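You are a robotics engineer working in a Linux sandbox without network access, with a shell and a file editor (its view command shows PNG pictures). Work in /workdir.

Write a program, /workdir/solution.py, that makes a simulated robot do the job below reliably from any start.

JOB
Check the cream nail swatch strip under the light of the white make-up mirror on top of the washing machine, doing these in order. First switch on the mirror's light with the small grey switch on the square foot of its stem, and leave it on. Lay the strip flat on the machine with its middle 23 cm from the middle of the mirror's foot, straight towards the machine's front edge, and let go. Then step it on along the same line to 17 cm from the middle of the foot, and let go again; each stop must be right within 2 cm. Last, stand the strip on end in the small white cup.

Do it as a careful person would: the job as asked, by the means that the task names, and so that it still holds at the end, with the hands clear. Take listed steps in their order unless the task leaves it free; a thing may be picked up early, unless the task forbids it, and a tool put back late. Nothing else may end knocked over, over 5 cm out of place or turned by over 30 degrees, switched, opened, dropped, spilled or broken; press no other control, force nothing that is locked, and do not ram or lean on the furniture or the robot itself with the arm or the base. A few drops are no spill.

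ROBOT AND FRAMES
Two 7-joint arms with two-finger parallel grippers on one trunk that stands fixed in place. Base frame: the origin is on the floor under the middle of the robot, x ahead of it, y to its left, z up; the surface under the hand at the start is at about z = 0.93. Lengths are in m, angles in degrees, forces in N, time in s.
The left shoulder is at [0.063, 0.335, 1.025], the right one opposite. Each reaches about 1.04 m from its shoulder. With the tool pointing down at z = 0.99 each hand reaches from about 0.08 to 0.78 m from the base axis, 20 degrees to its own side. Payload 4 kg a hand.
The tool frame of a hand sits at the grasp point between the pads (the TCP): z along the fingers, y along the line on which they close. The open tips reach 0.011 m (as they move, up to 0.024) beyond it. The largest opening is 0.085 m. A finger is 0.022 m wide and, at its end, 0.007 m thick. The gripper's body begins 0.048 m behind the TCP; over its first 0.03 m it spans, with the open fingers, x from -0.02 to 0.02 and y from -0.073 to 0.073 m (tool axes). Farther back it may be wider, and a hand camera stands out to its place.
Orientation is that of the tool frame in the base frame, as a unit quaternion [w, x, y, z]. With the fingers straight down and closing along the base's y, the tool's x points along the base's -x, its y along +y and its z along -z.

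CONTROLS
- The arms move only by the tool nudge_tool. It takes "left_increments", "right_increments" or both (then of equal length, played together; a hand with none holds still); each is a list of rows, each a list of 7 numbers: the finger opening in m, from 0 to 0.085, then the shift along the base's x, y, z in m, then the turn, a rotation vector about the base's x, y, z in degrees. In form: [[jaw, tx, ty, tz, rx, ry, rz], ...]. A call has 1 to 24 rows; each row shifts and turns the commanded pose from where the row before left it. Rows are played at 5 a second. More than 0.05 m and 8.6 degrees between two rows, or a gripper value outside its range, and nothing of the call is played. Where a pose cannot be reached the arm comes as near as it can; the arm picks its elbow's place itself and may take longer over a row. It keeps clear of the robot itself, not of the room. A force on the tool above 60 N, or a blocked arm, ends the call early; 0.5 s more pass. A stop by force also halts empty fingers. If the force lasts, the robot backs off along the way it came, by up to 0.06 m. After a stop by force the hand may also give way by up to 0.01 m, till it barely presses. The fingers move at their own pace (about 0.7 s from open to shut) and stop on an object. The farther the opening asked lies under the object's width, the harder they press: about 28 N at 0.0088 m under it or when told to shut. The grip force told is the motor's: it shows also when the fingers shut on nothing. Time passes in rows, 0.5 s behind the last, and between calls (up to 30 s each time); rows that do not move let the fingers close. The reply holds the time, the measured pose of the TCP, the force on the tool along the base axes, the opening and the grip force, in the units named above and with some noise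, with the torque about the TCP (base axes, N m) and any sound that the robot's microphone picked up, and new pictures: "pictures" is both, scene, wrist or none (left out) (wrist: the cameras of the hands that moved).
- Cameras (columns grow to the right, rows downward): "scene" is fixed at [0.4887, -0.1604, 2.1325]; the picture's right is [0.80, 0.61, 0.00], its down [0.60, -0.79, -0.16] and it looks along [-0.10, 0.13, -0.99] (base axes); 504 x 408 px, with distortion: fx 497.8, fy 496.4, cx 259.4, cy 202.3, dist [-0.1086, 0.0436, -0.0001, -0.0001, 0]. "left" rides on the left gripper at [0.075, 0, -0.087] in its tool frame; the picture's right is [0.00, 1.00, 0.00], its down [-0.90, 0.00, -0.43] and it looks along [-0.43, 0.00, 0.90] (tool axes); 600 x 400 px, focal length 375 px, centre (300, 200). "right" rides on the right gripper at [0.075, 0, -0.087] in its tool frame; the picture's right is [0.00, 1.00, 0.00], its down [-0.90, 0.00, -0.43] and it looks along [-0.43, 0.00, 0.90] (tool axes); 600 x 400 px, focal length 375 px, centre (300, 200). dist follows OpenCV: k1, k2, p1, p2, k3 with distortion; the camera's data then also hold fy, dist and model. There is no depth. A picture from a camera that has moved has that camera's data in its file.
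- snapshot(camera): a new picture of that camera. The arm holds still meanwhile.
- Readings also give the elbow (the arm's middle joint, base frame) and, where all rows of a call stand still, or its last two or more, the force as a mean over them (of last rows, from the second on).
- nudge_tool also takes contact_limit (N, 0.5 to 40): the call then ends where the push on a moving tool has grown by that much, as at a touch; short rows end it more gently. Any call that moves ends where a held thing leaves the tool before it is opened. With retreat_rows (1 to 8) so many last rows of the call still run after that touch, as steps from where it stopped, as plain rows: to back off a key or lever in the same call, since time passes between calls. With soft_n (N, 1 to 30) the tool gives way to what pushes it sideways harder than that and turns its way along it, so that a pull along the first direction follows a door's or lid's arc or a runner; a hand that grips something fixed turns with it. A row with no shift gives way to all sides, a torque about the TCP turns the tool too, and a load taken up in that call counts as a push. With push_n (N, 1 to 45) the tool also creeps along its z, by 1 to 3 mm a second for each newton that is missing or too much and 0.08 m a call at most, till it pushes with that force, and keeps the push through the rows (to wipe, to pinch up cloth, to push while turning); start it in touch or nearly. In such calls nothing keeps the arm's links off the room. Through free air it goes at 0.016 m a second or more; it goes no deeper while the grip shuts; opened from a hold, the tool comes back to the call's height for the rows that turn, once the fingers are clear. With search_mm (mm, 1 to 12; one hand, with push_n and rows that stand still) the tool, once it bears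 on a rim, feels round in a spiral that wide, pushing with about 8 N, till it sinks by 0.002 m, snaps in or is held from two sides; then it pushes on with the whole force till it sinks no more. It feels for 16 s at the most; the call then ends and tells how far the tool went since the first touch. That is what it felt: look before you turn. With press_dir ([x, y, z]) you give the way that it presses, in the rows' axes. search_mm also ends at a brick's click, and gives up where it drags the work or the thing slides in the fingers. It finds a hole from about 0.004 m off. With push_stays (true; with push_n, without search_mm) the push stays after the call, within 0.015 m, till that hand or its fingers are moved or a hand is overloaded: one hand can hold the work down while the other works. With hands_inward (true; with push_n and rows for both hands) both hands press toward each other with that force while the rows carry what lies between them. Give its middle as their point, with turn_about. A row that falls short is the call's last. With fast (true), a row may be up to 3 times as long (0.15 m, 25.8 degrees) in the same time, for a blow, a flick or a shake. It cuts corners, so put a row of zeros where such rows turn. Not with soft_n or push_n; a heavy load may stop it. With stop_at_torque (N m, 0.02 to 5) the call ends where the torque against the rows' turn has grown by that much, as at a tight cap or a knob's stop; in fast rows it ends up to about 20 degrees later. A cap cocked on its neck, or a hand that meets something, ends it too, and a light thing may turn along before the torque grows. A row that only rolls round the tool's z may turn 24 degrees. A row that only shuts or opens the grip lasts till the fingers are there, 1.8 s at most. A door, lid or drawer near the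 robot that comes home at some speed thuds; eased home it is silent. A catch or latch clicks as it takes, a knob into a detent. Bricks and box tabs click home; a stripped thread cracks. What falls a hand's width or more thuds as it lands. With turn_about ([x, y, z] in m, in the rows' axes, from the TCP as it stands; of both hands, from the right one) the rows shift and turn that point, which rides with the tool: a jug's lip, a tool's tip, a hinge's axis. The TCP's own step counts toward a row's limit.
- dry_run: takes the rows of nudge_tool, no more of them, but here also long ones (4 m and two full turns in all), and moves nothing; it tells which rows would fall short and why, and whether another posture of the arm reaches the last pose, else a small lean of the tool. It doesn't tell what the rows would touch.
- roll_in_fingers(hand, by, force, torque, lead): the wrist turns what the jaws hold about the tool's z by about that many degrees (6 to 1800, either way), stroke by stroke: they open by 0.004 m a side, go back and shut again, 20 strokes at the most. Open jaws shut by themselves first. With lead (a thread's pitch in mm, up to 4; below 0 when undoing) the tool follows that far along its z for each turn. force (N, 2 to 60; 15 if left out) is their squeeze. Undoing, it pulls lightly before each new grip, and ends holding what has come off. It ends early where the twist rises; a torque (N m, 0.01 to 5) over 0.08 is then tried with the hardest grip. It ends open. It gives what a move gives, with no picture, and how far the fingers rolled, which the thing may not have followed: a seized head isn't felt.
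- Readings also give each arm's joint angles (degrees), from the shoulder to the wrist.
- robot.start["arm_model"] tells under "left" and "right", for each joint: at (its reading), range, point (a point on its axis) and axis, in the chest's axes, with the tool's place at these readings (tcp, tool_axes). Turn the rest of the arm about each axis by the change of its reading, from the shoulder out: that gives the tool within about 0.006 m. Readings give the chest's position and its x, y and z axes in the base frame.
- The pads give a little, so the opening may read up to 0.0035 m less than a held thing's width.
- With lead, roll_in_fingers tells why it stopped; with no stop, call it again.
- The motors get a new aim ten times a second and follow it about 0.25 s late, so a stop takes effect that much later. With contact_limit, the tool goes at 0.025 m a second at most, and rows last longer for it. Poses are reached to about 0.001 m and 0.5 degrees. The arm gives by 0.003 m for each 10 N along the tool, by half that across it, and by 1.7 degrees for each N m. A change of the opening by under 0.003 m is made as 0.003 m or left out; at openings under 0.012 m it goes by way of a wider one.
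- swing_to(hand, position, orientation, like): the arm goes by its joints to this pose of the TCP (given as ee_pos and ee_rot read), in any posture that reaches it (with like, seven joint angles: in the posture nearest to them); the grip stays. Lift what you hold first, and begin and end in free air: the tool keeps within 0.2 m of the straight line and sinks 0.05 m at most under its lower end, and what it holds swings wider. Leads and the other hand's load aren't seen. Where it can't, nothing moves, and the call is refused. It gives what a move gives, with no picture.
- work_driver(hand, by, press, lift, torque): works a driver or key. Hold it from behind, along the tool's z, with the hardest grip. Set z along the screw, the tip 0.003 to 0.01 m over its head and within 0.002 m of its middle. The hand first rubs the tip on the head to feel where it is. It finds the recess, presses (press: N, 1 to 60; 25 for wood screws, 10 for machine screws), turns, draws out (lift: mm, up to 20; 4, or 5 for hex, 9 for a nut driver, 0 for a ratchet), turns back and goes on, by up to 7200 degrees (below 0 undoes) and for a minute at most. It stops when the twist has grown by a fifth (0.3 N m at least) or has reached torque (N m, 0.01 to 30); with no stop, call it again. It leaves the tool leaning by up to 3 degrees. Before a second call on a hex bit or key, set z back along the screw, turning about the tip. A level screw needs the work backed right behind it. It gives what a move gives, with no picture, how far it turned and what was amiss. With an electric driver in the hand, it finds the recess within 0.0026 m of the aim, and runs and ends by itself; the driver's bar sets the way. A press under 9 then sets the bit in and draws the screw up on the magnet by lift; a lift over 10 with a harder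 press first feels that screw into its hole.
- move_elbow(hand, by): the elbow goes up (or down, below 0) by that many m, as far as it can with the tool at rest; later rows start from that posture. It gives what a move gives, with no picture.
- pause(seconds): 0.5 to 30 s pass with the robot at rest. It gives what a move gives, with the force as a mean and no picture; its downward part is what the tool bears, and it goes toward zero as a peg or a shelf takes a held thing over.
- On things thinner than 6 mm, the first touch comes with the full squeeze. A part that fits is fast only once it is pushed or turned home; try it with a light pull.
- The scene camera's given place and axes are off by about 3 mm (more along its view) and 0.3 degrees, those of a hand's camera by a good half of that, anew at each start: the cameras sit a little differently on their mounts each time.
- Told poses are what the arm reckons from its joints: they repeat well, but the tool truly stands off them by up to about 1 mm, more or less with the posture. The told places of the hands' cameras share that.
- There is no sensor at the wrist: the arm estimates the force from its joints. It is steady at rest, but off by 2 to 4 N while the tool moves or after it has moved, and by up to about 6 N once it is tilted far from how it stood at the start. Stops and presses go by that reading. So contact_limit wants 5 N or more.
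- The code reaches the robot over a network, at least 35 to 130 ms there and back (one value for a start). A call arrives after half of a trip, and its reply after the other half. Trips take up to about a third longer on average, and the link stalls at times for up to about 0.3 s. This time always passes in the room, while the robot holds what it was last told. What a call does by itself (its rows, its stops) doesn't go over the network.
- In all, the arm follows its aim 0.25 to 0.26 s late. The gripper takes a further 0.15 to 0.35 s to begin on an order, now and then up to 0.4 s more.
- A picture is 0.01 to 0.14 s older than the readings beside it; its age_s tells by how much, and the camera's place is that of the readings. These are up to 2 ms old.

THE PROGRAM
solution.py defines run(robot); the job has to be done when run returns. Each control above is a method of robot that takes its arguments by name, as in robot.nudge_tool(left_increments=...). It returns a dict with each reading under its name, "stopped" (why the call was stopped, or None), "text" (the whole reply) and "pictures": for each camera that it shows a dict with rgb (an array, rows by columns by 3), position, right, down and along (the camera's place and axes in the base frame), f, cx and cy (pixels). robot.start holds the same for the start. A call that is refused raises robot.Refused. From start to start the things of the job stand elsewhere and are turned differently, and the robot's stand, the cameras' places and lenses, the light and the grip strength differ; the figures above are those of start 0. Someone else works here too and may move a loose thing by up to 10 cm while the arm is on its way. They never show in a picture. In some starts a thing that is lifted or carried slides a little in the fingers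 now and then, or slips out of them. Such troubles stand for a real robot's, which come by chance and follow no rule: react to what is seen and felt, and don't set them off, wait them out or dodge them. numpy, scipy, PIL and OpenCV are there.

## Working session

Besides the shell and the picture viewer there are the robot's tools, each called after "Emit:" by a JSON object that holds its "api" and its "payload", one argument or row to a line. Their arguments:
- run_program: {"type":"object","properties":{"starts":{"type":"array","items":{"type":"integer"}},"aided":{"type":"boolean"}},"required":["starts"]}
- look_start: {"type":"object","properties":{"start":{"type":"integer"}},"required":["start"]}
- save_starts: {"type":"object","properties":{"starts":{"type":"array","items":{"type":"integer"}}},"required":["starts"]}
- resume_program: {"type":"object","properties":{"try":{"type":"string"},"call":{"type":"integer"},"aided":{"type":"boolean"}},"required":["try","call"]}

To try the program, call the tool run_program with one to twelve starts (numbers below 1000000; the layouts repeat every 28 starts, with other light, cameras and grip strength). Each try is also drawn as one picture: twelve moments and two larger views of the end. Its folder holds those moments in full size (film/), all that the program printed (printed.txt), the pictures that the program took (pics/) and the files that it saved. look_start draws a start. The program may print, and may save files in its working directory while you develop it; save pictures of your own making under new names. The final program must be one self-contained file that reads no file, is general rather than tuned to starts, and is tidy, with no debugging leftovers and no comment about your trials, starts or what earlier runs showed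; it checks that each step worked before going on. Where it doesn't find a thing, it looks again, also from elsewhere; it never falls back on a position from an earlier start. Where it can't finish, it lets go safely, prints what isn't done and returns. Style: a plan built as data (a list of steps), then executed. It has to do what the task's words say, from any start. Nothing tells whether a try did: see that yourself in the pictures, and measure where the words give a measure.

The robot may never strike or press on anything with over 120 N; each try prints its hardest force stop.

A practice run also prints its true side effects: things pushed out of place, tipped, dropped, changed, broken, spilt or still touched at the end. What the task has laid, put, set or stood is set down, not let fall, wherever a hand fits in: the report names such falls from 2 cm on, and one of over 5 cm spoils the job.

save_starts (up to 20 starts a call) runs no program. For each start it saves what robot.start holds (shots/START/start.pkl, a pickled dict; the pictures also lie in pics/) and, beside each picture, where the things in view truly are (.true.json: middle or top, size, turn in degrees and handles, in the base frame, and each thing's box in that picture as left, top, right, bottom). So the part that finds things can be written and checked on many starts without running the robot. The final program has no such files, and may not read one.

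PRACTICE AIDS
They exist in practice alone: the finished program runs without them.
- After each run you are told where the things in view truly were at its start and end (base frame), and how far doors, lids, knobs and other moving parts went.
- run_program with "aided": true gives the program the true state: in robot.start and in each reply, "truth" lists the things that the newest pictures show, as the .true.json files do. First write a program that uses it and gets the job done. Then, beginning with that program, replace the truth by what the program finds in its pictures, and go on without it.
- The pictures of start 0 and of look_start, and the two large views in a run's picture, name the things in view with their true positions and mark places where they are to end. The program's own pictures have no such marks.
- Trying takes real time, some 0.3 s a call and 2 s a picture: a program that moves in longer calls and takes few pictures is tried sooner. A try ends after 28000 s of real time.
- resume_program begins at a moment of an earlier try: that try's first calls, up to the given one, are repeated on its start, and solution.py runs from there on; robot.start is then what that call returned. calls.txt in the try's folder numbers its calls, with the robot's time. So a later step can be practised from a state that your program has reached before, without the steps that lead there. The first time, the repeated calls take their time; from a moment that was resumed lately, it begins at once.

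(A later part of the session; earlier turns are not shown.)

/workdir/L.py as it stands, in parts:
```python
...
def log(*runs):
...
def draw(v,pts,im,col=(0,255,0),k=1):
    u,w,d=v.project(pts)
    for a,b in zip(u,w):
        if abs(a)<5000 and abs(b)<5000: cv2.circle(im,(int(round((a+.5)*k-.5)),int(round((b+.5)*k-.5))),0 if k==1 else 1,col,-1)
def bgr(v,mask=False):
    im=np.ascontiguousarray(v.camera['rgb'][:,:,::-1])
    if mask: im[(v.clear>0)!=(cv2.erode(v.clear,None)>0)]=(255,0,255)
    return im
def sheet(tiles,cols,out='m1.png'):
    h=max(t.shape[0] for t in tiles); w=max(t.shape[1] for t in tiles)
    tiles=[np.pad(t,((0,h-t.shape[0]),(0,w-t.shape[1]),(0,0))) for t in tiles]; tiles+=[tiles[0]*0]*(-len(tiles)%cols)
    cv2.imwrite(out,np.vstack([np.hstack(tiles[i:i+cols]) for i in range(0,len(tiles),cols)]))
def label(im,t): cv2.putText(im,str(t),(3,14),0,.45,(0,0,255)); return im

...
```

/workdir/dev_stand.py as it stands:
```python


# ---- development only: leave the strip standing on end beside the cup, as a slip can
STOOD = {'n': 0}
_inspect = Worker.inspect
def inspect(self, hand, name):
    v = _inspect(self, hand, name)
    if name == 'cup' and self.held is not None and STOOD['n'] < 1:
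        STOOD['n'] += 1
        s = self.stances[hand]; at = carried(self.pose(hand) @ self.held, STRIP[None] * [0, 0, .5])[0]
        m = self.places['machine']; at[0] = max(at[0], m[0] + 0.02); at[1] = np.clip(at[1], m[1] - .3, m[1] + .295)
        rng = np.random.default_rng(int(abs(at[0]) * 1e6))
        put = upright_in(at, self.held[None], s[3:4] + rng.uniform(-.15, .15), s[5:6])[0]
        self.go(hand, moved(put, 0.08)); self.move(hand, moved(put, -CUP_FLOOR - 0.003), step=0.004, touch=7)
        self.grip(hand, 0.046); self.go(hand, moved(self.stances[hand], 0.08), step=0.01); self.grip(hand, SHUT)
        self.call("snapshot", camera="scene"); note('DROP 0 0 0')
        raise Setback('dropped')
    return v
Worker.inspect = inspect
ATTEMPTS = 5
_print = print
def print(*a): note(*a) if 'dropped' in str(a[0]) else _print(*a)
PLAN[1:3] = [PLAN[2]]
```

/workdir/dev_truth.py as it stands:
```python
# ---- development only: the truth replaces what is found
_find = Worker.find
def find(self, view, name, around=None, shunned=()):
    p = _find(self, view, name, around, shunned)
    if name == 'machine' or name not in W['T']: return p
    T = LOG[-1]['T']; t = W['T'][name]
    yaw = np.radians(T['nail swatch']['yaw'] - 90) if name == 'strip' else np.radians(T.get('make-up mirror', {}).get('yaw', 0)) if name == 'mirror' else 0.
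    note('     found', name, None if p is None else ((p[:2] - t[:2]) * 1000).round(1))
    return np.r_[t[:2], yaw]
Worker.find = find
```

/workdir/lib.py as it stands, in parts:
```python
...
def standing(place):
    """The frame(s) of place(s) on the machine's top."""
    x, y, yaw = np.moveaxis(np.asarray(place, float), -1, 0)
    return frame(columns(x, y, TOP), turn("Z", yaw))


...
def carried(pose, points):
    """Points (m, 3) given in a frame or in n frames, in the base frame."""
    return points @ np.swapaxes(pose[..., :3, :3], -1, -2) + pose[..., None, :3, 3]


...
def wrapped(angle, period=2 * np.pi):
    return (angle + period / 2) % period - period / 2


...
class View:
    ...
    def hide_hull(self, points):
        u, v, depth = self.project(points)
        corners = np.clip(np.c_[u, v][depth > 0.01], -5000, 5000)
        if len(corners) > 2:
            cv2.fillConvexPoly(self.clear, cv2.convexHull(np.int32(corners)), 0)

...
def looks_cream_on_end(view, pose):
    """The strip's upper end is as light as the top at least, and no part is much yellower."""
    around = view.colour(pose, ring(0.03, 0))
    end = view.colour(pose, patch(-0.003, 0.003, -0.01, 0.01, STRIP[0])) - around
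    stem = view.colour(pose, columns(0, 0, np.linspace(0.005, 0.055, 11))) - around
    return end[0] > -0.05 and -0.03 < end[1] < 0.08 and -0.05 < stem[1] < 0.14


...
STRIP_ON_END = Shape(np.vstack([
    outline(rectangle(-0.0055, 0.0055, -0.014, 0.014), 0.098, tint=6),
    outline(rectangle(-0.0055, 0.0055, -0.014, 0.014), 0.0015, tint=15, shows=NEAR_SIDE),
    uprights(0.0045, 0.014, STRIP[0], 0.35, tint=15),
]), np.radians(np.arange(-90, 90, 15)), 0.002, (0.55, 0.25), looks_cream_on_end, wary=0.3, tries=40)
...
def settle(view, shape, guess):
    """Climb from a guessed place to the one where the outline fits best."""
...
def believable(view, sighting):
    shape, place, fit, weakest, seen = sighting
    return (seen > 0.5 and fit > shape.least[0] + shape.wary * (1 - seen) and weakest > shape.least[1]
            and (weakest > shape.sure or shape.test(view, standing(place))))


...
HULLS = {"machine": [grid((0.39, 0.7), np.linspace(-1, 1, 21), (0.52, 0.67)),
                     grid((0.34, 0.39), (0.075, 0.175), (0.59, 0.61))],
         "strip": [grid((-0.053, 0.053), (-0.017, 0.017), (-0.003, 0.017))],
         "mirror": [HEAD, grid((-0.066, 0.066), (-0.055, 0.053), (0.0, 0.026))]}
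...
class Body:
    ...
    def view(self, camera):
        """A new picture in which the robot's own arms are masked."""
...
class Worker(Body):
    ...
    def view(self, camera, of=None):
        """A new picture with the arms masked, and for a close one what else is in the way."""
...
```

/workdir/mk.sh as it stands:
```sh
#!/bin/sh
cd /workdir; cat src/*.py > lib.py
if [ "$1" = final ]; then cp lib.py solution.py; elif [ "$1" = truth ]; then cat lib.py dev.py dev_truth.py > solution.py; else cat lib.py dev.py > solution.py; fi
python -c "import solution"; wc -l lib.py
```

```bash
cd /workdir && export OMP_NUM_THREADS=1 && sed -i 's/^ATTEMPTS = 5/ATTEMPTS = 8/' dev_stand.py && ./mk.sh && cat lib.py dev.py dev_stand.py > solution.py && python -c "import solution"
```

```text
1293 lib.py
```

Emit:
{"api": "run_program", "payload": {
  "starts": [14016,14009,14010,14011,14012,14014,14015,14018],
  "aided": true
}}

```text
start 14016: the program ran to its end; ended at 429 s after 215 calls; force stops 0; side effects: none; picture: runs/034_start14016/film.png
truly, at the start (base frame, m): mirror light switch middle [0.766, 0.051, 0.958], turned to -0.0 degrees (shut 0.0, open 24.0); nail swatch middle [0.502, -0.14, 0.937], turned 90.0 degrees; washer top top [0.675, -0.025, 0.93], turned -90.0 degrees; rinsing cup middle [0.786, 0.27, 0.968], turned 167.0 degrees; washer program dial middle [0.336, -0.02, 0.856], turned to -0.0 degrees (shut 0.0, open 315.0); washer soap drawer middle [0.427, 0.191, 0.85], slid to 0.0 (shut 0.0, open 0.2); washer power button middle [0.344, -0.205, 0.84], slid to -0.0 (shut 0.0, open 0.002); make-up mirror head middle [0.729, 0.11, 1.13], turned to 0.0 degrees (shut 0.0, open 60.0); washer start button middle [0.344,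 -0.31, 0.84], slid to -0.0 (shut 0.0, open 0.002); make-up mirror lid middle [0.699, 0.048, 0.956], turned to -0.0 degrees (shut 0.0, open 92.0)
truly, at the end (base frame, m): mirror light switch middle [0.765, 0.051, 0.958], turned to 24.0 degrees (shut 0.0, open 24.0); nail swatch middle [0.721, 0.25, 0.98], turned -127.0 degrees; washer top top [0.675, -0.025, 0.93], turned -90.0 degrees; rinsing cup middle [0.786, 0.27, 0.968], turned 167.0 degrees; lint screen middle [0.5, -0.54, 0.954], turned 0.0 degrees; dryer water tank middle [0.418, -0.482, 0.848], slid to 0.0 (shut 0.0, open 0.2); lint ball middle [0.47, -0.7, 0.935], turned 150.0 degrees; washer soap drawer middle [0.427, 0.191, 0.85], slid to 0.0 (shut 0.0, open 0.2); lint ball middle [0.44, -0.74, 0.935], turned 0.0 degrees; dryer program dial middle [0.336, -0.695, 0.856], turned to -0.0 degrees (shut 0.0, open 315.0)
truly, parts that move: mirror light switch turns from 0 (shut) to 24 (open) degrees: -0 at the start, -0 to 24 on the way, 24 at the end; washer program dial turns from 0 (shut) to 315 (open) degrees: -0 at the start, -0 to -0 on the way, -0 at the end; washer soap drawer slides from 0 (shut) to 200 (open) mm: 0 at the start, 0 to 0 on the way, 0 at the end; washer power button slides from 0 (shut) to 2 (open) mm: -0 at the start, -0 to -0 on the way, -0 at the end; make-up mirror head turns from 0 (shut) to 60 (open) degrees: 0 at the start, 0 to 0 on the way, 0 at the end; washer start button slides from 0 (shut) to 2 (open) mm: -0 at the start, -0 to -0 on the way, -0 at the end; make-up mirror lid turns from 0 (shut) to 92 (open) degrees: -0 at the start, -0 to -0 on the way, -0 at the end; dryer water tank slides from 0 (shut) to 200 (open) mm: 0 at the start, 0 to 0 on the way, 0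 at the end
SB stand the strip on end in the cup: the strip isn't where it was expected
SB stand the strip on end in the cup: the strip isn't where it was expected
SB stand the strip on end in the cup: the strip isn't where it was expected
SB stand the strip on end in the cup: the strip isn't where it was expected
SB stand the strip on end in the cup: the strip isn't where it was expected
SB stand the strip on end in the cup: there is no way to the strip
SB stand the strip on end in the cup: there is no way to the strip
Not done: stand the strip on end in the cup

start 14009: the program ran to its end; ended at 232 s after 104 calls; force stops 0; side effects: none; picture: runs/034_start14009/film.png
truly, at the start (base frame, m): mirror light switch middle [0.777, -0.159, 0.958], turned to -0.0 degrees (shut 0.0, open 24.0); nail swatch middle [0.516, -0.217, 0.937], turned 90.0 degrees; washer top top [0.625, -0.025, 0.93], turned -90.0 degrees; rinsing cup middle [0.534, 0.099, 0.968], turned 66.0 degrees; gel polish pot middle [0.607, -0.31, 0.939], turned 0.0 degrees; washer soap drawer middle [0.377, 0.191, 0.85], slid to 0.0 (shut 0.0, open 0.2); washer start button middle [0.294, -0.31, 0.84], slid to -0.0 (shut 0.0, open 0.002); washer program dial middle [0.286, -0.02, 0.856], turned to -0.0 degrees (shut 0.0, open 315.0); washer power button middle [0.294, -0.205, 0.84], slid to -0.0 (shut 0.0, open 0.002); lint screen middle [0.45, -0.54, 0.954], turned 0.0 degrees; dryer water tank middle [0.368, -0.482, 0.848], slid to 0.0 (shut 0.0, open 0.2); make-up mirror head middle [0.74, -0.1, 1.13], turned to 0.0 degrees (shut 0.0, open 60.0); make-up mirror lid middle [0.71, -0.162, 0.956], turned to -0.0 degrees (shut 0.0, open 92.0)
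truly, at the end (base frame, m): mirror light switch middle [0.777, -0.158, 0.958], turned to 24.0 degrees (shut 0.0, open 24.0); nail swatch middle [0.534, 0.101, 0.989], turned -174.0 degrees; washer top top [0.625, -0.025, 0.93], turned -90.0 degrees; rinsing cup middle [0.534, 0.099, 0.968], turned 66.0 degrees; lint screen middle [0.45, -0.54, 0.954], turned 0.0 degrees; dryer water tank middle [0.368, -0.482, 0.848], slid to 0.0 (shut 0.0, open 0.2); gel polish pot middle [0.607, -0.31, 0.939], turned 0.0 degrees; lint ball middle [0.42, -0.7, 0.935], turned 150.0 degrees; washer soap drawer middle [0.377, 0.191, 0.85], slid to 0.0 (shut 0.0, open 0.2); water heater dial middle [0.435, 0.748, 0.96], turned to 90.0 degrees (shut 0.0, open 180.0); dryer program dial middle [0.286, -0.695, 0.856], turned to -0.0 degrees (shut 0.0, open 315.0)
truly, parts that move: mirror light switch turns from 0 (shut) to 24 (open) degrees: -0 at the start, -0 to 24 on the way, 24 at the end; washer soap drawer slides from 0 (shut) to 200 (open) mm: 0 at the start, 0 to 0 on the way, 0 at the end; washer start button slides from 0 (shut) to 2 (open) mm: -0 at the start, -0 to -0 on the way, -0 at the end; washer program dial turns from 0 (shut) to 315 (open) degrees: -0 at the start, -0 to -0 on the way, -0 at the end; washer power button slides from 0 (shut) to 2 (open) mm: -0 at the start, -0 to -0 on the way, -0 at the end; dryer water tank slides from 0 (shut) to 200 (open) mm: 0 at the start, 0 to 0 on the way, 0 at the end; make-up mirror head turns from 0 (shut) to 60 (open) degrees: 0 at the start, 0 to 0 on the way, 0 at the end; make-up mirror lid turns from 0 (shut) to 92 (open) degrees: -0 at the start, -0 to -0 on the way, -0 at the end

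start 14010: the program ran to its end; ended at 504 s after 190 calls; force stops 0; side effects: none; picture: runs/034_start14010/film.png
truly, at the start (base frame, m): mirror light switch middle [0.891, -0.113, 0.958], turned to -0.0 degrees (shut 0.0, open 24.0); nail swatch middle [0.526, -0.194, 0.937], turned 90.0 degrees; washer top top [0.725, -0.025, 0.93], turned -90.0 degrees; rinsing cup middle [0.779, 0.148, 0.968], turned 166.0 degrees; washer power button middle [0.394, -0.205, 0.84], slid to -0.0 (shut 0.0, open 0.002); washer soap drawer middle [0.477, 0.191, 0.85], slid to 0.0 (shut 0.0, open 0.2); washer program dial middle [0.386, -0.02, 0.856], turned to -0.0 degrees (shut 0.0, open 315.0); washer start button middle [0.394, -0.31, 0.84], slid to -0.0 (shut 0.0, open 0.002)
truly, at the end (base frame, m): mirror light switch middle [0.891, -0.111, 0.958], turned to 24.0 degrees (shut 0.0, open 24.0); nail swatch middle [0.715, 0.121, 0.98], turned -133.0 degrees; washer top top [0.725, -0.025, 0.93], turned -90.0 degrees; rinsing cup middle [0.779, 0.148, 0.968], turned 166.0 degrees; lint screen middle [0.55, -0.54, 0.954], turned 0.0 degrees; washer start button middle [0.394, -0.31, 0.84], slid to -0.0 (shut 0.0, open 0.002); dryer water tank middle [0.468, -0.482, 0.848], slid to 0.0 (shut 0.0, open 0.2); washer power button middle [0.394, -0.205, 0.84], slid to -0.0 (shut 0.0, open 0.002); lint ball middle [0.52, -0.7, 0.935], turned 150.0 degrees; washer soap drawer middle [0.477, 0.191, 0.85], slid to 0.0 (shut 0.0, open 0.2); dryer program dial middle [0.386, -0.695, 0.856], turned to -0.0 degrees (shut 0.0, open 315.0); lint ball middle [0.49, -0.74, 0.935], turned 0.0 degrees; water heater dial middle [0.535, 0.748, 0.96], turned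 to 90.0 degrees (shut 0.0, open 180.0)
truly, parts that move: mirror light switch turns from 0 (shut) to 24 (open) degrees: -0 at the start, -0 to 24 on the way, 24 at the end; washer power button slides from 0 (shut) to 2 (open) mm: -0 at the start, -0 to -0 on the way, -0 at the end; washer soap drawer slides from 0 (shut) to 200 (open) mm: 0 at the start, 0 to 0 on the way, 0 at the end; washer program dial turns from 0 (shut) to 315 (open) degrees: -0 at the start, -0 to -0 on the way, -0 at the end; washer start button slides from 0 (shut) to 2 (open) mm: -0 at the start, -0 to -0 on the way, -0 at the end; water heater dial turns from 0 (shut) to 180 (open) degrees: 90 at the start, 90 to 90 on the way, 90 at the end; dryer water tank slides from 0 (shut) to 200 (open) mm: 0 at the start, 0 to 0 on the way, 0 at the end; make-up mirror head turns from 0 (shut) to 60 (open) degrees: 0 at the start, 0 to 0 on the way, 0 at the end
SB stand the strip on end in the cup: the strip isn't where it was expected
SB stand the strip on end in the cup: the strip isn't where it was expected
SB stand the strip on end in the cup: the strip isn't where it was expected
SB stand the strip on end in the cup: the strip isn't where it was expected
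SB stand the strip on end in the cup: the strip isn't where it was expected
SB stand the strip on end in the cup: the strip isn't where it was expected
SB stand the strip on end in the cup: the strip isn't where it was expected
Not done: stand the strip on end in the cup

start 14011: the program ran to its end; ended at 563 s after 237 calls; force stops 0; side effects: none; picture: runs/034_start14011/film.png
truly, at the start (base frame, m): mirror light switch middle [0.775, 0.012, 0.958], turned to -0.0 degrees (shut 0.0, open 24.0); nail swatch middle [0.418, -0.206, 0.937], turned 90.0 degrees; washer top top [0.675, -0.025, 0.93], turned -90.0 degrees; rinsing cup middle [0.652, 0.167, 0.968], turned -67.0 degrees; washer program dial middle [0.336, -0.02, 0.856], turned to -0.0 degrees (shut 0.0, open 315.0); washer power button middle [0.344, -0.205, 0.84], slid to -0.0 (shut 0.0, open 0.002); washer soap drawer middle [0.427, 0.191, 0.85], slid to 0.0 (shut 0.0, open 0.2); make-up mirror head middle [0.738, 0.071, 1.13], turned to 0.0 degrees (shut 0.0, open 60.0); washer start button middle [0.344, -0.31, 0.84], slid to -0.0 (shut 0.0, open 0.002); make-up mirror lid middle [0.708, 0.009, 0.956], turned to -0.0 degrees (shut 0.0, open 92.0)
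truly, at the end (base frame, m): mirror light switch middle [0.775, 0.013, 0.958], turned to 24.0 degrees (shut 0.0, open 24.0); nail swatch middle [0.583, 0.149, 0.98], turned -127.0 degrees; washer top top [0.675, -0.025, 0.93], turned -90.0 degrees; rinsing cup middle [0.652, 0.167, 0.968], turned -67.0 degrees; lint screen middle [0.5, -0.54, 0.954], turned 0.0 degrees; dryer water tank middle [0.418, -0.482, 0.848], slid to 0.0 (shut 0.0, open 0.2); washer soap drawer middle [0.427, 0.191, 0.85], slid to 0.0 (shut 0.0, open 0.2); dryer program dial middle [0.336, -0.695, 0.856], turned to -0.0 degrees (shut 0.0, open 315.0); gel polish pot middle [0.699, -0.31, 0.939], turned 0.0 degrees
truly, parts that move: mirror light switch turns from 0 (shut) to 24 (open) degrees: -0 at the start, -0 to 24 on the way, 24 at the end; washer program dial turns from 0 (shut) to 315 (open) degrees: -0 at the start, -0 to -0 on the way, -0 at the end; washer power button slides from 0 (shut) to 2 (open) mm: -0 at the start, -0 to -0 on the way, -0 at the end; washer soap drawer slides from 0 (shut) to 200 (open) mm: 0 at the start, 0 to 0 on the way, 0 at the end; make-up mirror head turns from 0 (shut) to 60 (open) degrees: 0 at the start, 0 to 0 on the way, 0 at the end; washer start button slides from 0 (shut) to 2 (open) mm: -0 at the start, -0 to -0 on the way, -0 at the end; make-up mirror lid turns from 0 (shut) to 92 (open) degrees: -0 at the start, -0 to -0 on the way, -0 at the end; dryer water tank slides from 0 (shut) to 200 (open) mm: 0 at the start, 0 to 0 on the way, 0 at the end
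SB step the strip on to 17 cm from the mirror's foot: stopped in row 8 (left hand): the held thing left the tool; the commanded pose is now the measur
SB stand the strip on end in the cup: stopped in row 11 (left hand): the held thing left the tool; the commanded pose is now the measured one
SB stand the strip on end in the cup: stopped in row 4 (left hand): the held thing left the tool; the commanded pose is now the measured one
SB stand the strip on end in the cup: the cup isn't where it was expected
SB stand the strip on end in the cup: the strip isn't where it was expected
SB stand the strip on end in the cup: the strip isn't where it was expected
SB stand the strip on end in the cup: the strip isn't where it was expected
SB stand the strip on end in the cup: the strip isn't where it was expected
Not done: stand the strip on end in the cup

start 14012: the program ran to its end; ended at 290 s after 127 calls; force stops 0; side effects: none; picture: runs/034_start14012/film.png
truly, at the start (base frame, m): mirror light switch middle [0.712, -0.001, 0.958], turned to -0.0 degrees (shut 0.0, open 24.0); nail swatch middle [0.52, -0.051, 0.937], turned 90.0 degrees; washer top top [0.625, -0.025, 0.93], turned -90.0 degrees; rinsing cup middle [0.461, 0.158, 0.968], turned 123.0 degrees; washer soap drawer middle [0.377, 0.191, 0.85], slid to 0.0 (shut 0.0, open 0.2); washer program dial middle [0.286, -0.02, 0.856], turned to -0.0 degrees (shut 0.0, open 315.0); washer power button middle [0.294, -0.205, 0.84], slid to -0.0 (shut 0.0, open 0.002); make-up mirror head middle [0.675, 0.058, 1.13], turned to 0.0 degrees (shut 0.0, open 60.0); washer start button middle [0.294, -0.31, 0.84], slid to -0.0 (shut 0.0, open 0.002); make-up mirror lid middle [0.645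, -0.004, 0.956], turned to -0.0 degrees (shut 0.0, open 92.0); gel polish pot middle [0.611, -0.31, 0.939], turned 0.0 degrees; make-up mirror middle [0.675, 0.032, 1.03], turned 0.0 degrees
truly, at the end (base frame, m): mirror light switch middle [0.712, 0.001, 0.958], turned to 24.0 degrees (shut 0.0, open 24.0); nail swatch middle [0.46, 0.161, 0.989], turned 111.0 degrees; washer top top [0.625, -0.025, 0.93], turned -90.0 degrees; rinsing cup middle [0.461, 0.158, 0.968], turned 123.0 degrees; lint screen middle [0.45, -0.54, 0.954], turned 0.0 degrees; dryer water tank middle [0.368, -0.482, 0.848], slid to 0.0 (shut 0.0, open 0.2); lint ball middle [0.42, -0.7, 0.935], turned 150.0 degrees; gel polish pot middle [0.611, -0.31, 0.939], turned 0.0 degrees; washer soap drawer middle [0.377, 0.191, 0.85], slid to 0.0 (shut 0.0, open 0.2); dryer program dial middle [0.286, -0.695, 0.856], turned to -0.0 degrees (shut 0.0, open 315.0); lint ball middle [0.52, -0.73, 0.935], turned 100.0 degrees
truly, parts that move: mirror light switch turns from 0 (shut) to 24 (open) degrees: -0 at the start, -0 to 24 on the way, 24 at the end; washer soap drawer slides from 0 (shut) to 200 (open) mm: 0 at the start, 0 to 0 on the way, 0 at the end; washer program dial turns from 0 (shut) to 315 (open) degrees: -0 at the start, -0 to -0 on the way, -0 at the end; washer power button slides from 0 (shut) to 2 (open) mm: -0 at the start, -0 to -0 on the way, -0 at the end; make-up mirror head turns from 0 (shut) to 60 (open) degrees: 0 at the start, 0 to 0 on the way, 0 at the end; washer start button slides from 0 (shut) to 2 (open) mm: -0 at the start, -0 to -0 on the way, -0 at the end; make-up mirror lid turns from 0 (shut) to 92 (open) degrees: -0 at the start, -0 to -0 on the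 way, -0 at the end; dryer water tank slides from 0 (shut) to 200 (open) mm: 0 at the start, 0 to 0 on the way, 0 at the end
SB stand the strip on end in the cup: stopped in row 5 (left hand): the held thing left the tool; the commanded pose is now the measured one
SB stand the strip on end in the cup: stopped in row 5 (right hand): the held thing left the tool; the commanded pose is now the measured one

start 14014: the program ran to its end; ended at 313 s after 145 calls; force stops 0; side effects: none; picture: runs/034_start14014/film.png
truly, at the start (base frame, m): mirror light switch middle [0.709, 0.011, 0.958], turned to -0.0 degrees (shut 0.0, open 24.0); nail swatch middle [0.544, -0.283, 0.937], turned 90.0 degrees; washer top top [0.675, -0.025, 0.93], turned -90.0 degrees; rinsing cup middle [0.564, 0.261, 0.968], turned 178.0 degrees; make-up mirror head middle [0.672, 0.07, 1.13], turned to 0.0 degrees (shut 0.0, open 60.0); washer power button middle [0.344, -0.205, 0.84], slid to -0.0 (shut 0.0, open 0.002); washer program dial middle [0.336, -0.02, 0.856], turned to -0.0 degrees (shut 0.0, open 315.0); gel polish pot middle [0.62, -0.215, 0.939], turned 0.0 degrees; washer start button middle [0.344, -0.31, 0.84], slid to -0.0 (shut 0.0, open 0.002); washer soap drawer middle [0.427, 0.191, 0.85], slid to 0.0 (shut 0.0, open 0.2); make-up mirror lid middle [0.642, 0.008, 0.956], turned to -0.0 degrees (shut 0.0, open 92.0); make-up mirror middle [0.672, 0.044, 1.03], turned 0.0 degrees
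truly, at the end (base frame, m): mirror light switch middle [0.709, 0.012, 0.958], turned to 24.0 degrees (shut 0.0, open 24.0); nail swatch middle [0.562, 0.26, 0.989], turned -65.0 degrees; washer top top [0.675, -0.025, 0.93], turned -90.0 degrees; rinsing cup middle [0.564, 0.261, 0.968], turned 178.0 degrees; lint screen middle [0.5, -0.54, 0.954], turned 0.0 degrees; dryer water tank middle [0.418, -0.482, 0.848], slid to 0.0 (shut 0.0, open 0.2); washer soap drawer middle [0.427, 0.191, 0.85], slid to 0.0 (shut 0.0, open 0.2); dryer program dial middle [0.336, -0.695, 0.856], turned to -0.0 degrees (shut 0.0, open 315.0); water heater dial middle [0.485, 0.748, 0.96], turned to 90.0 degrees (shut 0.0, open 180.0); gel polish pot middle [0.62, -0.215, 0.939], turned 0.0 degrees
truly, parts that move: mirror light switch turns from 0 (shut) to 24 (open) degrees: -0 at the start, -0 to 24 on the way, 24 at the end; make-up mirror head turns from 0 (shut) to 60 (open) degrees: 0 at the start, 0 to 0 on the way, 0 at the end; washer power button slides from 0 (shut) to 2 (open) mm: -0 at the start, -0 to -0 on the way, -0 at the end; washer program dial turns from 0 (shut) to 315 (open) degrees: -0 at the start, -0 to -0 on the way, -0 at the end; washer start button slides from 0 (shut) to 2 (open) mm: -0 at the start, -0 to -0 on the way, -0 at the end; washer soap drawer slides from 0 (shut) to 200 (open) mm: 0 at the start, 0 to 0 on the way, 0 at the end; make-up mirror lid turns from 0 (shut) to 92 (open) degrees: -0 at the start, -0 to -0 on the way, -0 at the end; water heater dial turns from 0 (shut) to 180 (open) degrees: 90 at the start, 90 to 90 on the way, 90 at the end
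SB step the strip on to 17 cm from the mirror's foot: stopped in row 8 (right hand): the held thing left the tool; the commanded pose is now the measu
SB stand the strip on end in the cup: stopped in row 8 (left hand): the held thing left the tool; the commanded pose is now the measured one

start 14015: the program ran to its end; ended at 518 s after 271 calls; force stops 0; side effects: none; picture: runs/034_start14015/film.png
truly, at the start (base frame, m): mirror light switch middle [0.78, -0.113, 0.958], turned to -0.0 degrees (shut 0.0, open 24.0); nail swatch middle [0.526, -0.113, 0.937], turned 90.0 degrees; washer top top [0.675, 0.025, 0.93], turned -90.0 degrees; rinsing cup middle [0.652, 0.18, 0.968], turned 108.0 degrees; washer power button middle [0.344, -0.155, 0.84], slid to -0.0 (shut 0.0, open 0.002); washer start button middle [0.344, -0.26, 0.84], slid to -0.0 (shut 0.0, open 0.002); gel polish pot middle [0.62, -0.223, 0.939], turned 0.0 degrees; washer program dial middle [0.336, 0.03, 0.856], turned to -0.0 degrees (shut 0.0, open 315.0); washer soap drawer middle [0.427, 0.241, 0.85], slid to 0.0 (shut 0.0, open 0.2); make-up mirror head middle [0.743, -0.054, 1.13], turned to 0.0 degrees (shut 0.0, open 60.0); make-up mirror lid middle [0.713, -0.116, 0.956], turned to -0.0 degrees (shut 0.0, open 92.0); dryer water tank middle [0.418, -0.432, 0.848], slid to 0.0 (shut 0.0, open 0.2)
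truly, at the end (base frame, m): mirror light switch middle [0.779, -0.113, 0.958], turned to 24.0 degrees (shut 0.0, open 24.0); nail swatch middle [0.582, 0.161, 0.98], turned -137.0 degrees; washer top top [0.675, 0.025, 0.93], turned -90.0 degrees; rinsing cup middle [0.652, 0.18, 0.968], turned 108.0 degrees; lint screen middle [0.5, -0.49, 0.954], turned 0.0 degrees; dryer water tank middle [0.418, -0.432, 0.848], slid to 0.0 (shut 0.0, open 0.2); lint ball middle [0.47, -0.65, 0.935], turned 150.0 degrees; washer soap drawer middle [0.427, 0.241, 0.85], slid to 0.0 (shut 0.0, open 0.2); dryer program dial middle [0.336, -0.645, 0.856], turned to -0.0 degrees (shut 0.0, open 315.0); gel polish pot middle [0.62, -0.223, 0.939], turned 0.0 degrees; washer power button middle [0.344, -0.155, 0.84], slid to -0.0 (shut 0.0, open 0.002)
truly, parts that move: mirror light switch turns from 0 (shut) to 24 (open) degrees: -0 at the start, -0 to 24 on the way, 24 at the end; washer power button slides from 0 (shut) to 2 (open) mm: -0 at the start, -0 to -0 on the way, -0 at the end; washer start button slides from 0 (shut) to 2 (open) mm: -0 at the start, -0 to -0 on the way, -0 at the end; washer program dial turns from 0 (shut) to 315 (open) degrees: -0 at the start, -0 to -0 on the way, -0 at the end; washer soap drawer slides from 0 (shut) to 200 (open) mm: 0 at the start, 0 to 0 on the way, 0 at the end; make-up mirror head turns from 0 (shut) to 60 (open) degrees: 0 at the start, 0 to 0 on the way, 0 at the end; make-up mirror lid turns from 0 (shut) to 92 (open) degrees: -0 at the start, -0 to -0 on the way, -0 at the end; dryer water tank slides from 0 (shut) to 200 (open) mm: 0 at the start, 0 to 0 on the way, 0 at the end
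SB stand the strip on end in the cup: the strip isn't where it was expected
SB stand the strip on end in the cup: the strip isn't where it was expected
SB stand the strip on end in the cup: the strip isn't where it was expected
SB stand the strip on end in the cup: the strip isn't where it was expected
SB stand the strip on end in the cup: the strip isn't where it was expected
SB stand the strip on end in the cup: the strip isn't where it was expected
SB stand the strip on end in the cup: there is no way to the strip
Not done: stand the strip on end in the cup

start 14018: the program ran to its end; ended at 211 s after 83 calls; force stops 0; side effects: none; picture: runs/034_start14018/film.png
truly, at the start (base frame, m): mirror light switch middle [0.793, -0.038, 0.958], turned to -0.0 degrees (shut 0.0, open 24.0); nail swatch middle [0.578, -0.234, 0.937], turned 90.0 degrees; washer top top [0.675, -0.025, 0.93], turned -90.0 degrees; rinsing cup middle [0.378, -0.024, 0.968], turned 135.0 degrees; washer program dial middle [0.336, -0.02, 0.856], turned to -0.0 degrees (shut 0.0, open 315.0); washer soap drawer middle [0.427, 0.191, 0.85], slid to 0.0 (shut 0.0, open 0.2); washer power button middle [0.344, -0.205, 0.84], slid to -0.0 (shut 0.0, open 0.002); make-up mirror head middle [0.756, 0.021, 1.13], turned to 0.0 degrees (shut 0.0, open 60.0); washer start button middle [0.344, -0.31, 0.84], slid to -0.0 (shut 0.0, open 0.002); make-up mirror lid middle [0.726, -0.041, 0.956], turned to -0.0 degrees (shut 0.0, open 92.0)
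truly, at the end (base frame, m): mirror light switch middle [0.793, -0.036, 0.958], turned to 24.0 degrees (shut 0.0, open 24.0); nail swatch middle [0.38, -0.026, 0.989], turned 10.0 degrees; washer top top [0.675, -0.025, 0.93], turned -90.0 degrees; rinsing cup middle [0.378, -0.024, 0.968], turned 135.0 degrees; lint screen middle [0.5, -0.54, 0.954], turned 0.0 degrees; dryer water tank middle [0.418, -0.482, 0.848], slid to 0.0 (shut 0.0, open 0.2); washer soap drawer middle [0.427, 0.191, 0.85], slid to 0.0 (shut 0.0, open 0.2); dryer program dial middle [0.336, -0.695, 0.856], turned to -0.0 degrees (shut 0.0, open 315.0); gel polish pot middle [0.667, -0.31, 0.939], turned 0.0 degrees
truly, parts that move: mirror light switch turns from 0 (shut) to 24 (open) degrees: -0 at the start, -0 to 24 on the way, 24 at the end; washer program dial turns from 0 (shut) to 315 (open) degrees: -0 at the start, -0 to -0 on the way, -0 at the end; washer soap drawer slides from 0 (shut) to 200 (open) mm: 0 at the start, 0 to 0 on the way, 0 at the end; washer power button slides from 0 (shut) to 2 (open) mm: -0 at the start, -0 to -0 on the way, -0 at the end; make-up mirror head turns from 0 (shut) to 60 (open) degrees: 0 at the start, 0 to 0 on the way, 0 at the end; washer start button slides from 0 (shut) to 2 (open) mm: -0 at the start, -0 to -0 on the way, -0 at the end; make-up mirror lid turns from 0 (shut) to 92 (open) degrees: -0 at the start, -0 to -0 on the way, -0 at the end; dryer water tank slides from 0 (shut) to 200 (open) mm: 0 at the start, 0 to 0 on the way, 0 at the end
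```

```bash
cd /workdir && export OMP_NUM_THREADS=1 && cp final_v5.py solution.py && cat > s11.py <<'E'
import L,cv2,numpy as np,sys
from lib import *
E=[e for e in L.log(int(sys.argv[1])) if e['held'] is None and 'inspect' in e['stack'] and 'stand_in_cup' in e['stack']]
A=L.log(int(sys.argv[1])); tiles=[]
for e in E:
    T=[x['T']['nail swatch'] for x in A if x['start']==e['start'] and x['n']<=e['n'] and 'nail swatch' in x['T']][-1]
    if abs(T['centre'][2]-.98)>.002: continue
    v=L.view(e)
    for pts in HULLS['mirror']: v.hide_hull(carried(standing(e['places']['mirror']),pts))
    t=np.r_[T['centre'][:2],np.radians(T['yaw']+90)]; r=settle(v,STRIP_ON_END,t); g=e['places']['strip']
    print(e['id'],e['camera'],'guess err',(1000*(g-t)[:2]).round(),round(np.degrees(wrapped(g[2]-t[2],np.pi))),f"fit {r.fit:.2f} weak {r.weakest:.2f} seen {r.seen:.2f}",looks_cream_on_end(v,standing(r.place)),believable(v,r))
    im=L.bgr(v,True); L.draw(v,carried(standing(t),STRIP_ON_END.edges[:,:3]),im); tiles.append(L.label(cv2.resize(im,(390,260),interpolation=cv2.INTER_AREA),e['id']))
L.sheet(tiles[:30],5)
E
python s11.py 34
```

```text
34/14009:83 left guess err [ 3. -2.] -2 fit 0.67 weak 0.27 seen 1.00 True True
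34/14009:85 left guess err [ 2. -2.] 4 fit 0.65 weak 0.32 seen 1.00 True True
34/14010:83 left guess err [ 9. -1.] 15 fit 0.59 weak 0.21 seen 0.91 False False
34/14010:89 right guess err [-11.  -3.] -79 fit 0.79 weak 0.75 seen 0.80 True True
34/14010:95 left guess err [2. 4.] -3 fit 0.57 weak 0.10 seen 1.00 True False
34/14010:101 right guess err [26. 18.] 87 fit 0.85 weak 0.79 seen 1.00 True True
34/14010:106 left guess err [ 3. -3.] 0 fit 0.28 weak 0.10 seen 0.42 False False
34/14010:112 right guess err [26. 18.] 87 fit 0.86 weak 0.81 seen 1.00 True True
34/14010:117 left guess err [ 2. -3.] 2 fit 0.62 weak 0.19 seen 1.00 True False
34/14010:123 left guess err [25. 18.] 88 fit 0.86 weak 0.81 seen 1.00 True True
34/14010:126 left guess err [-1. -3.] -5 fit 0.57 weak 0.15 seen 1.00 True False
34/14010:148 left guess err [ 7. -3.] 15 fit 0.59 weak 0.22 seen 0.93 False False
34/14010:171 left guess err [-12. -21.] 10 fit 0.58 weak 0.22 seen 0.80 True False
34/14010:184 left guess err [7. 3.] 88 fit 0.86 weak 0.80 seen 1.00 True True
34/14010:187 left guess err [-1. -2.] 4 fit 0.50 weak 0.24 seen 0.70 False False
34/14011:148 left guess err [ 4. -2.] 0 fit 0.58 weak 0.42 seen 0.49 False False
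34/14011:195 left guess err [ 4. -4.] -8 fit 0.55 weak 0.37 seen 0.58 False False
34/14011:233 left guess err [-0. -3.] 0 fit 0.55 weak 0.34 seen 0.50 False False
34/14012:108 right guess err [-1. -2.] 3 fit 0.75 weak 0.59 seen 1.00 True True
34/14014:90 left guess err [ 4. -4.] -2 fit 0.61 weak 0.28 seen 1.00 True True
34/14014:121 left guess err [ 4. -1.] 8 fit 0.66 weak 0.45 seen 1.00 True True
34/14014:123 left guess err [3. 2.] -1 fit 0.82 weak 0.67 seen 1.00 True True
34/14014:125 left guess err [2. 1.] -10 fit 0.81 weak 0.68 seen 1.00 True True
34/14015:83 left guess err [ 2. -2.] -3 fit 0.58 weak 0.15 seen 1.00 True False
34/14015:115 left guess err [4. 1.] 1 fit 0.56 weak 0.16 seen 1.00 True False
34/14015:147 left guess err [-17. -24.] 10 fit 0.63 weak 0.34 seen 1.00 True True
34/14015:149 left guess err [ 2. -4.] -1 fit 0.29 weak 0.29 seen 0.36 True False
34/14015:177 left guess err [-218. -340.] -27 fit 0.00 weak 0.00 seen 0.00 False False
34/14015:215 left guess err [1. 0.] 8 fit 0.63 weak 0.25 seen 1.00 True True
34/14015:217 left guess err [ 3. -4.] -6 fit 0.19 weak 0.32 seen 0.23 False False
34/14015:250 left guess err [32. 44.] -3 fit 0.52 weak 0.19 seen 0.65 False False
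34/14016:75 left guess err [4. 1.] -16 fit 0.73 weak 0.70 seen 0.75 True True
34/14016:77 left guess err [-0. -3.] -3 fit 0.59 weak 0.36 seen 1.00 True True
34/14016:79 left guess err [ 1. -3.] 9 fit 0.66 weak 0.36 seen 1.00 True True
34/14016:81 left guess err [ 1. -4.] -5 fit 0.58 weak 0.13 seen 1.00 True False
34/14016:103 left guess err [4. 1.] -17 fit 0.65 weak 0.57 seen 0.74 True True
34/14016:105 left guess err [-0. -3.] -6 fit 0.59 weak 0.20 seen 0.98 True False
34/14016:127 left guess err [-16. -11.] -47 fit 0.30 weak 0.87 seen 0.21 False False
34/14016:168 left guess err [-338. -568.] -39 fit 0.00 weak 0.00 seen 0.00 False False
```

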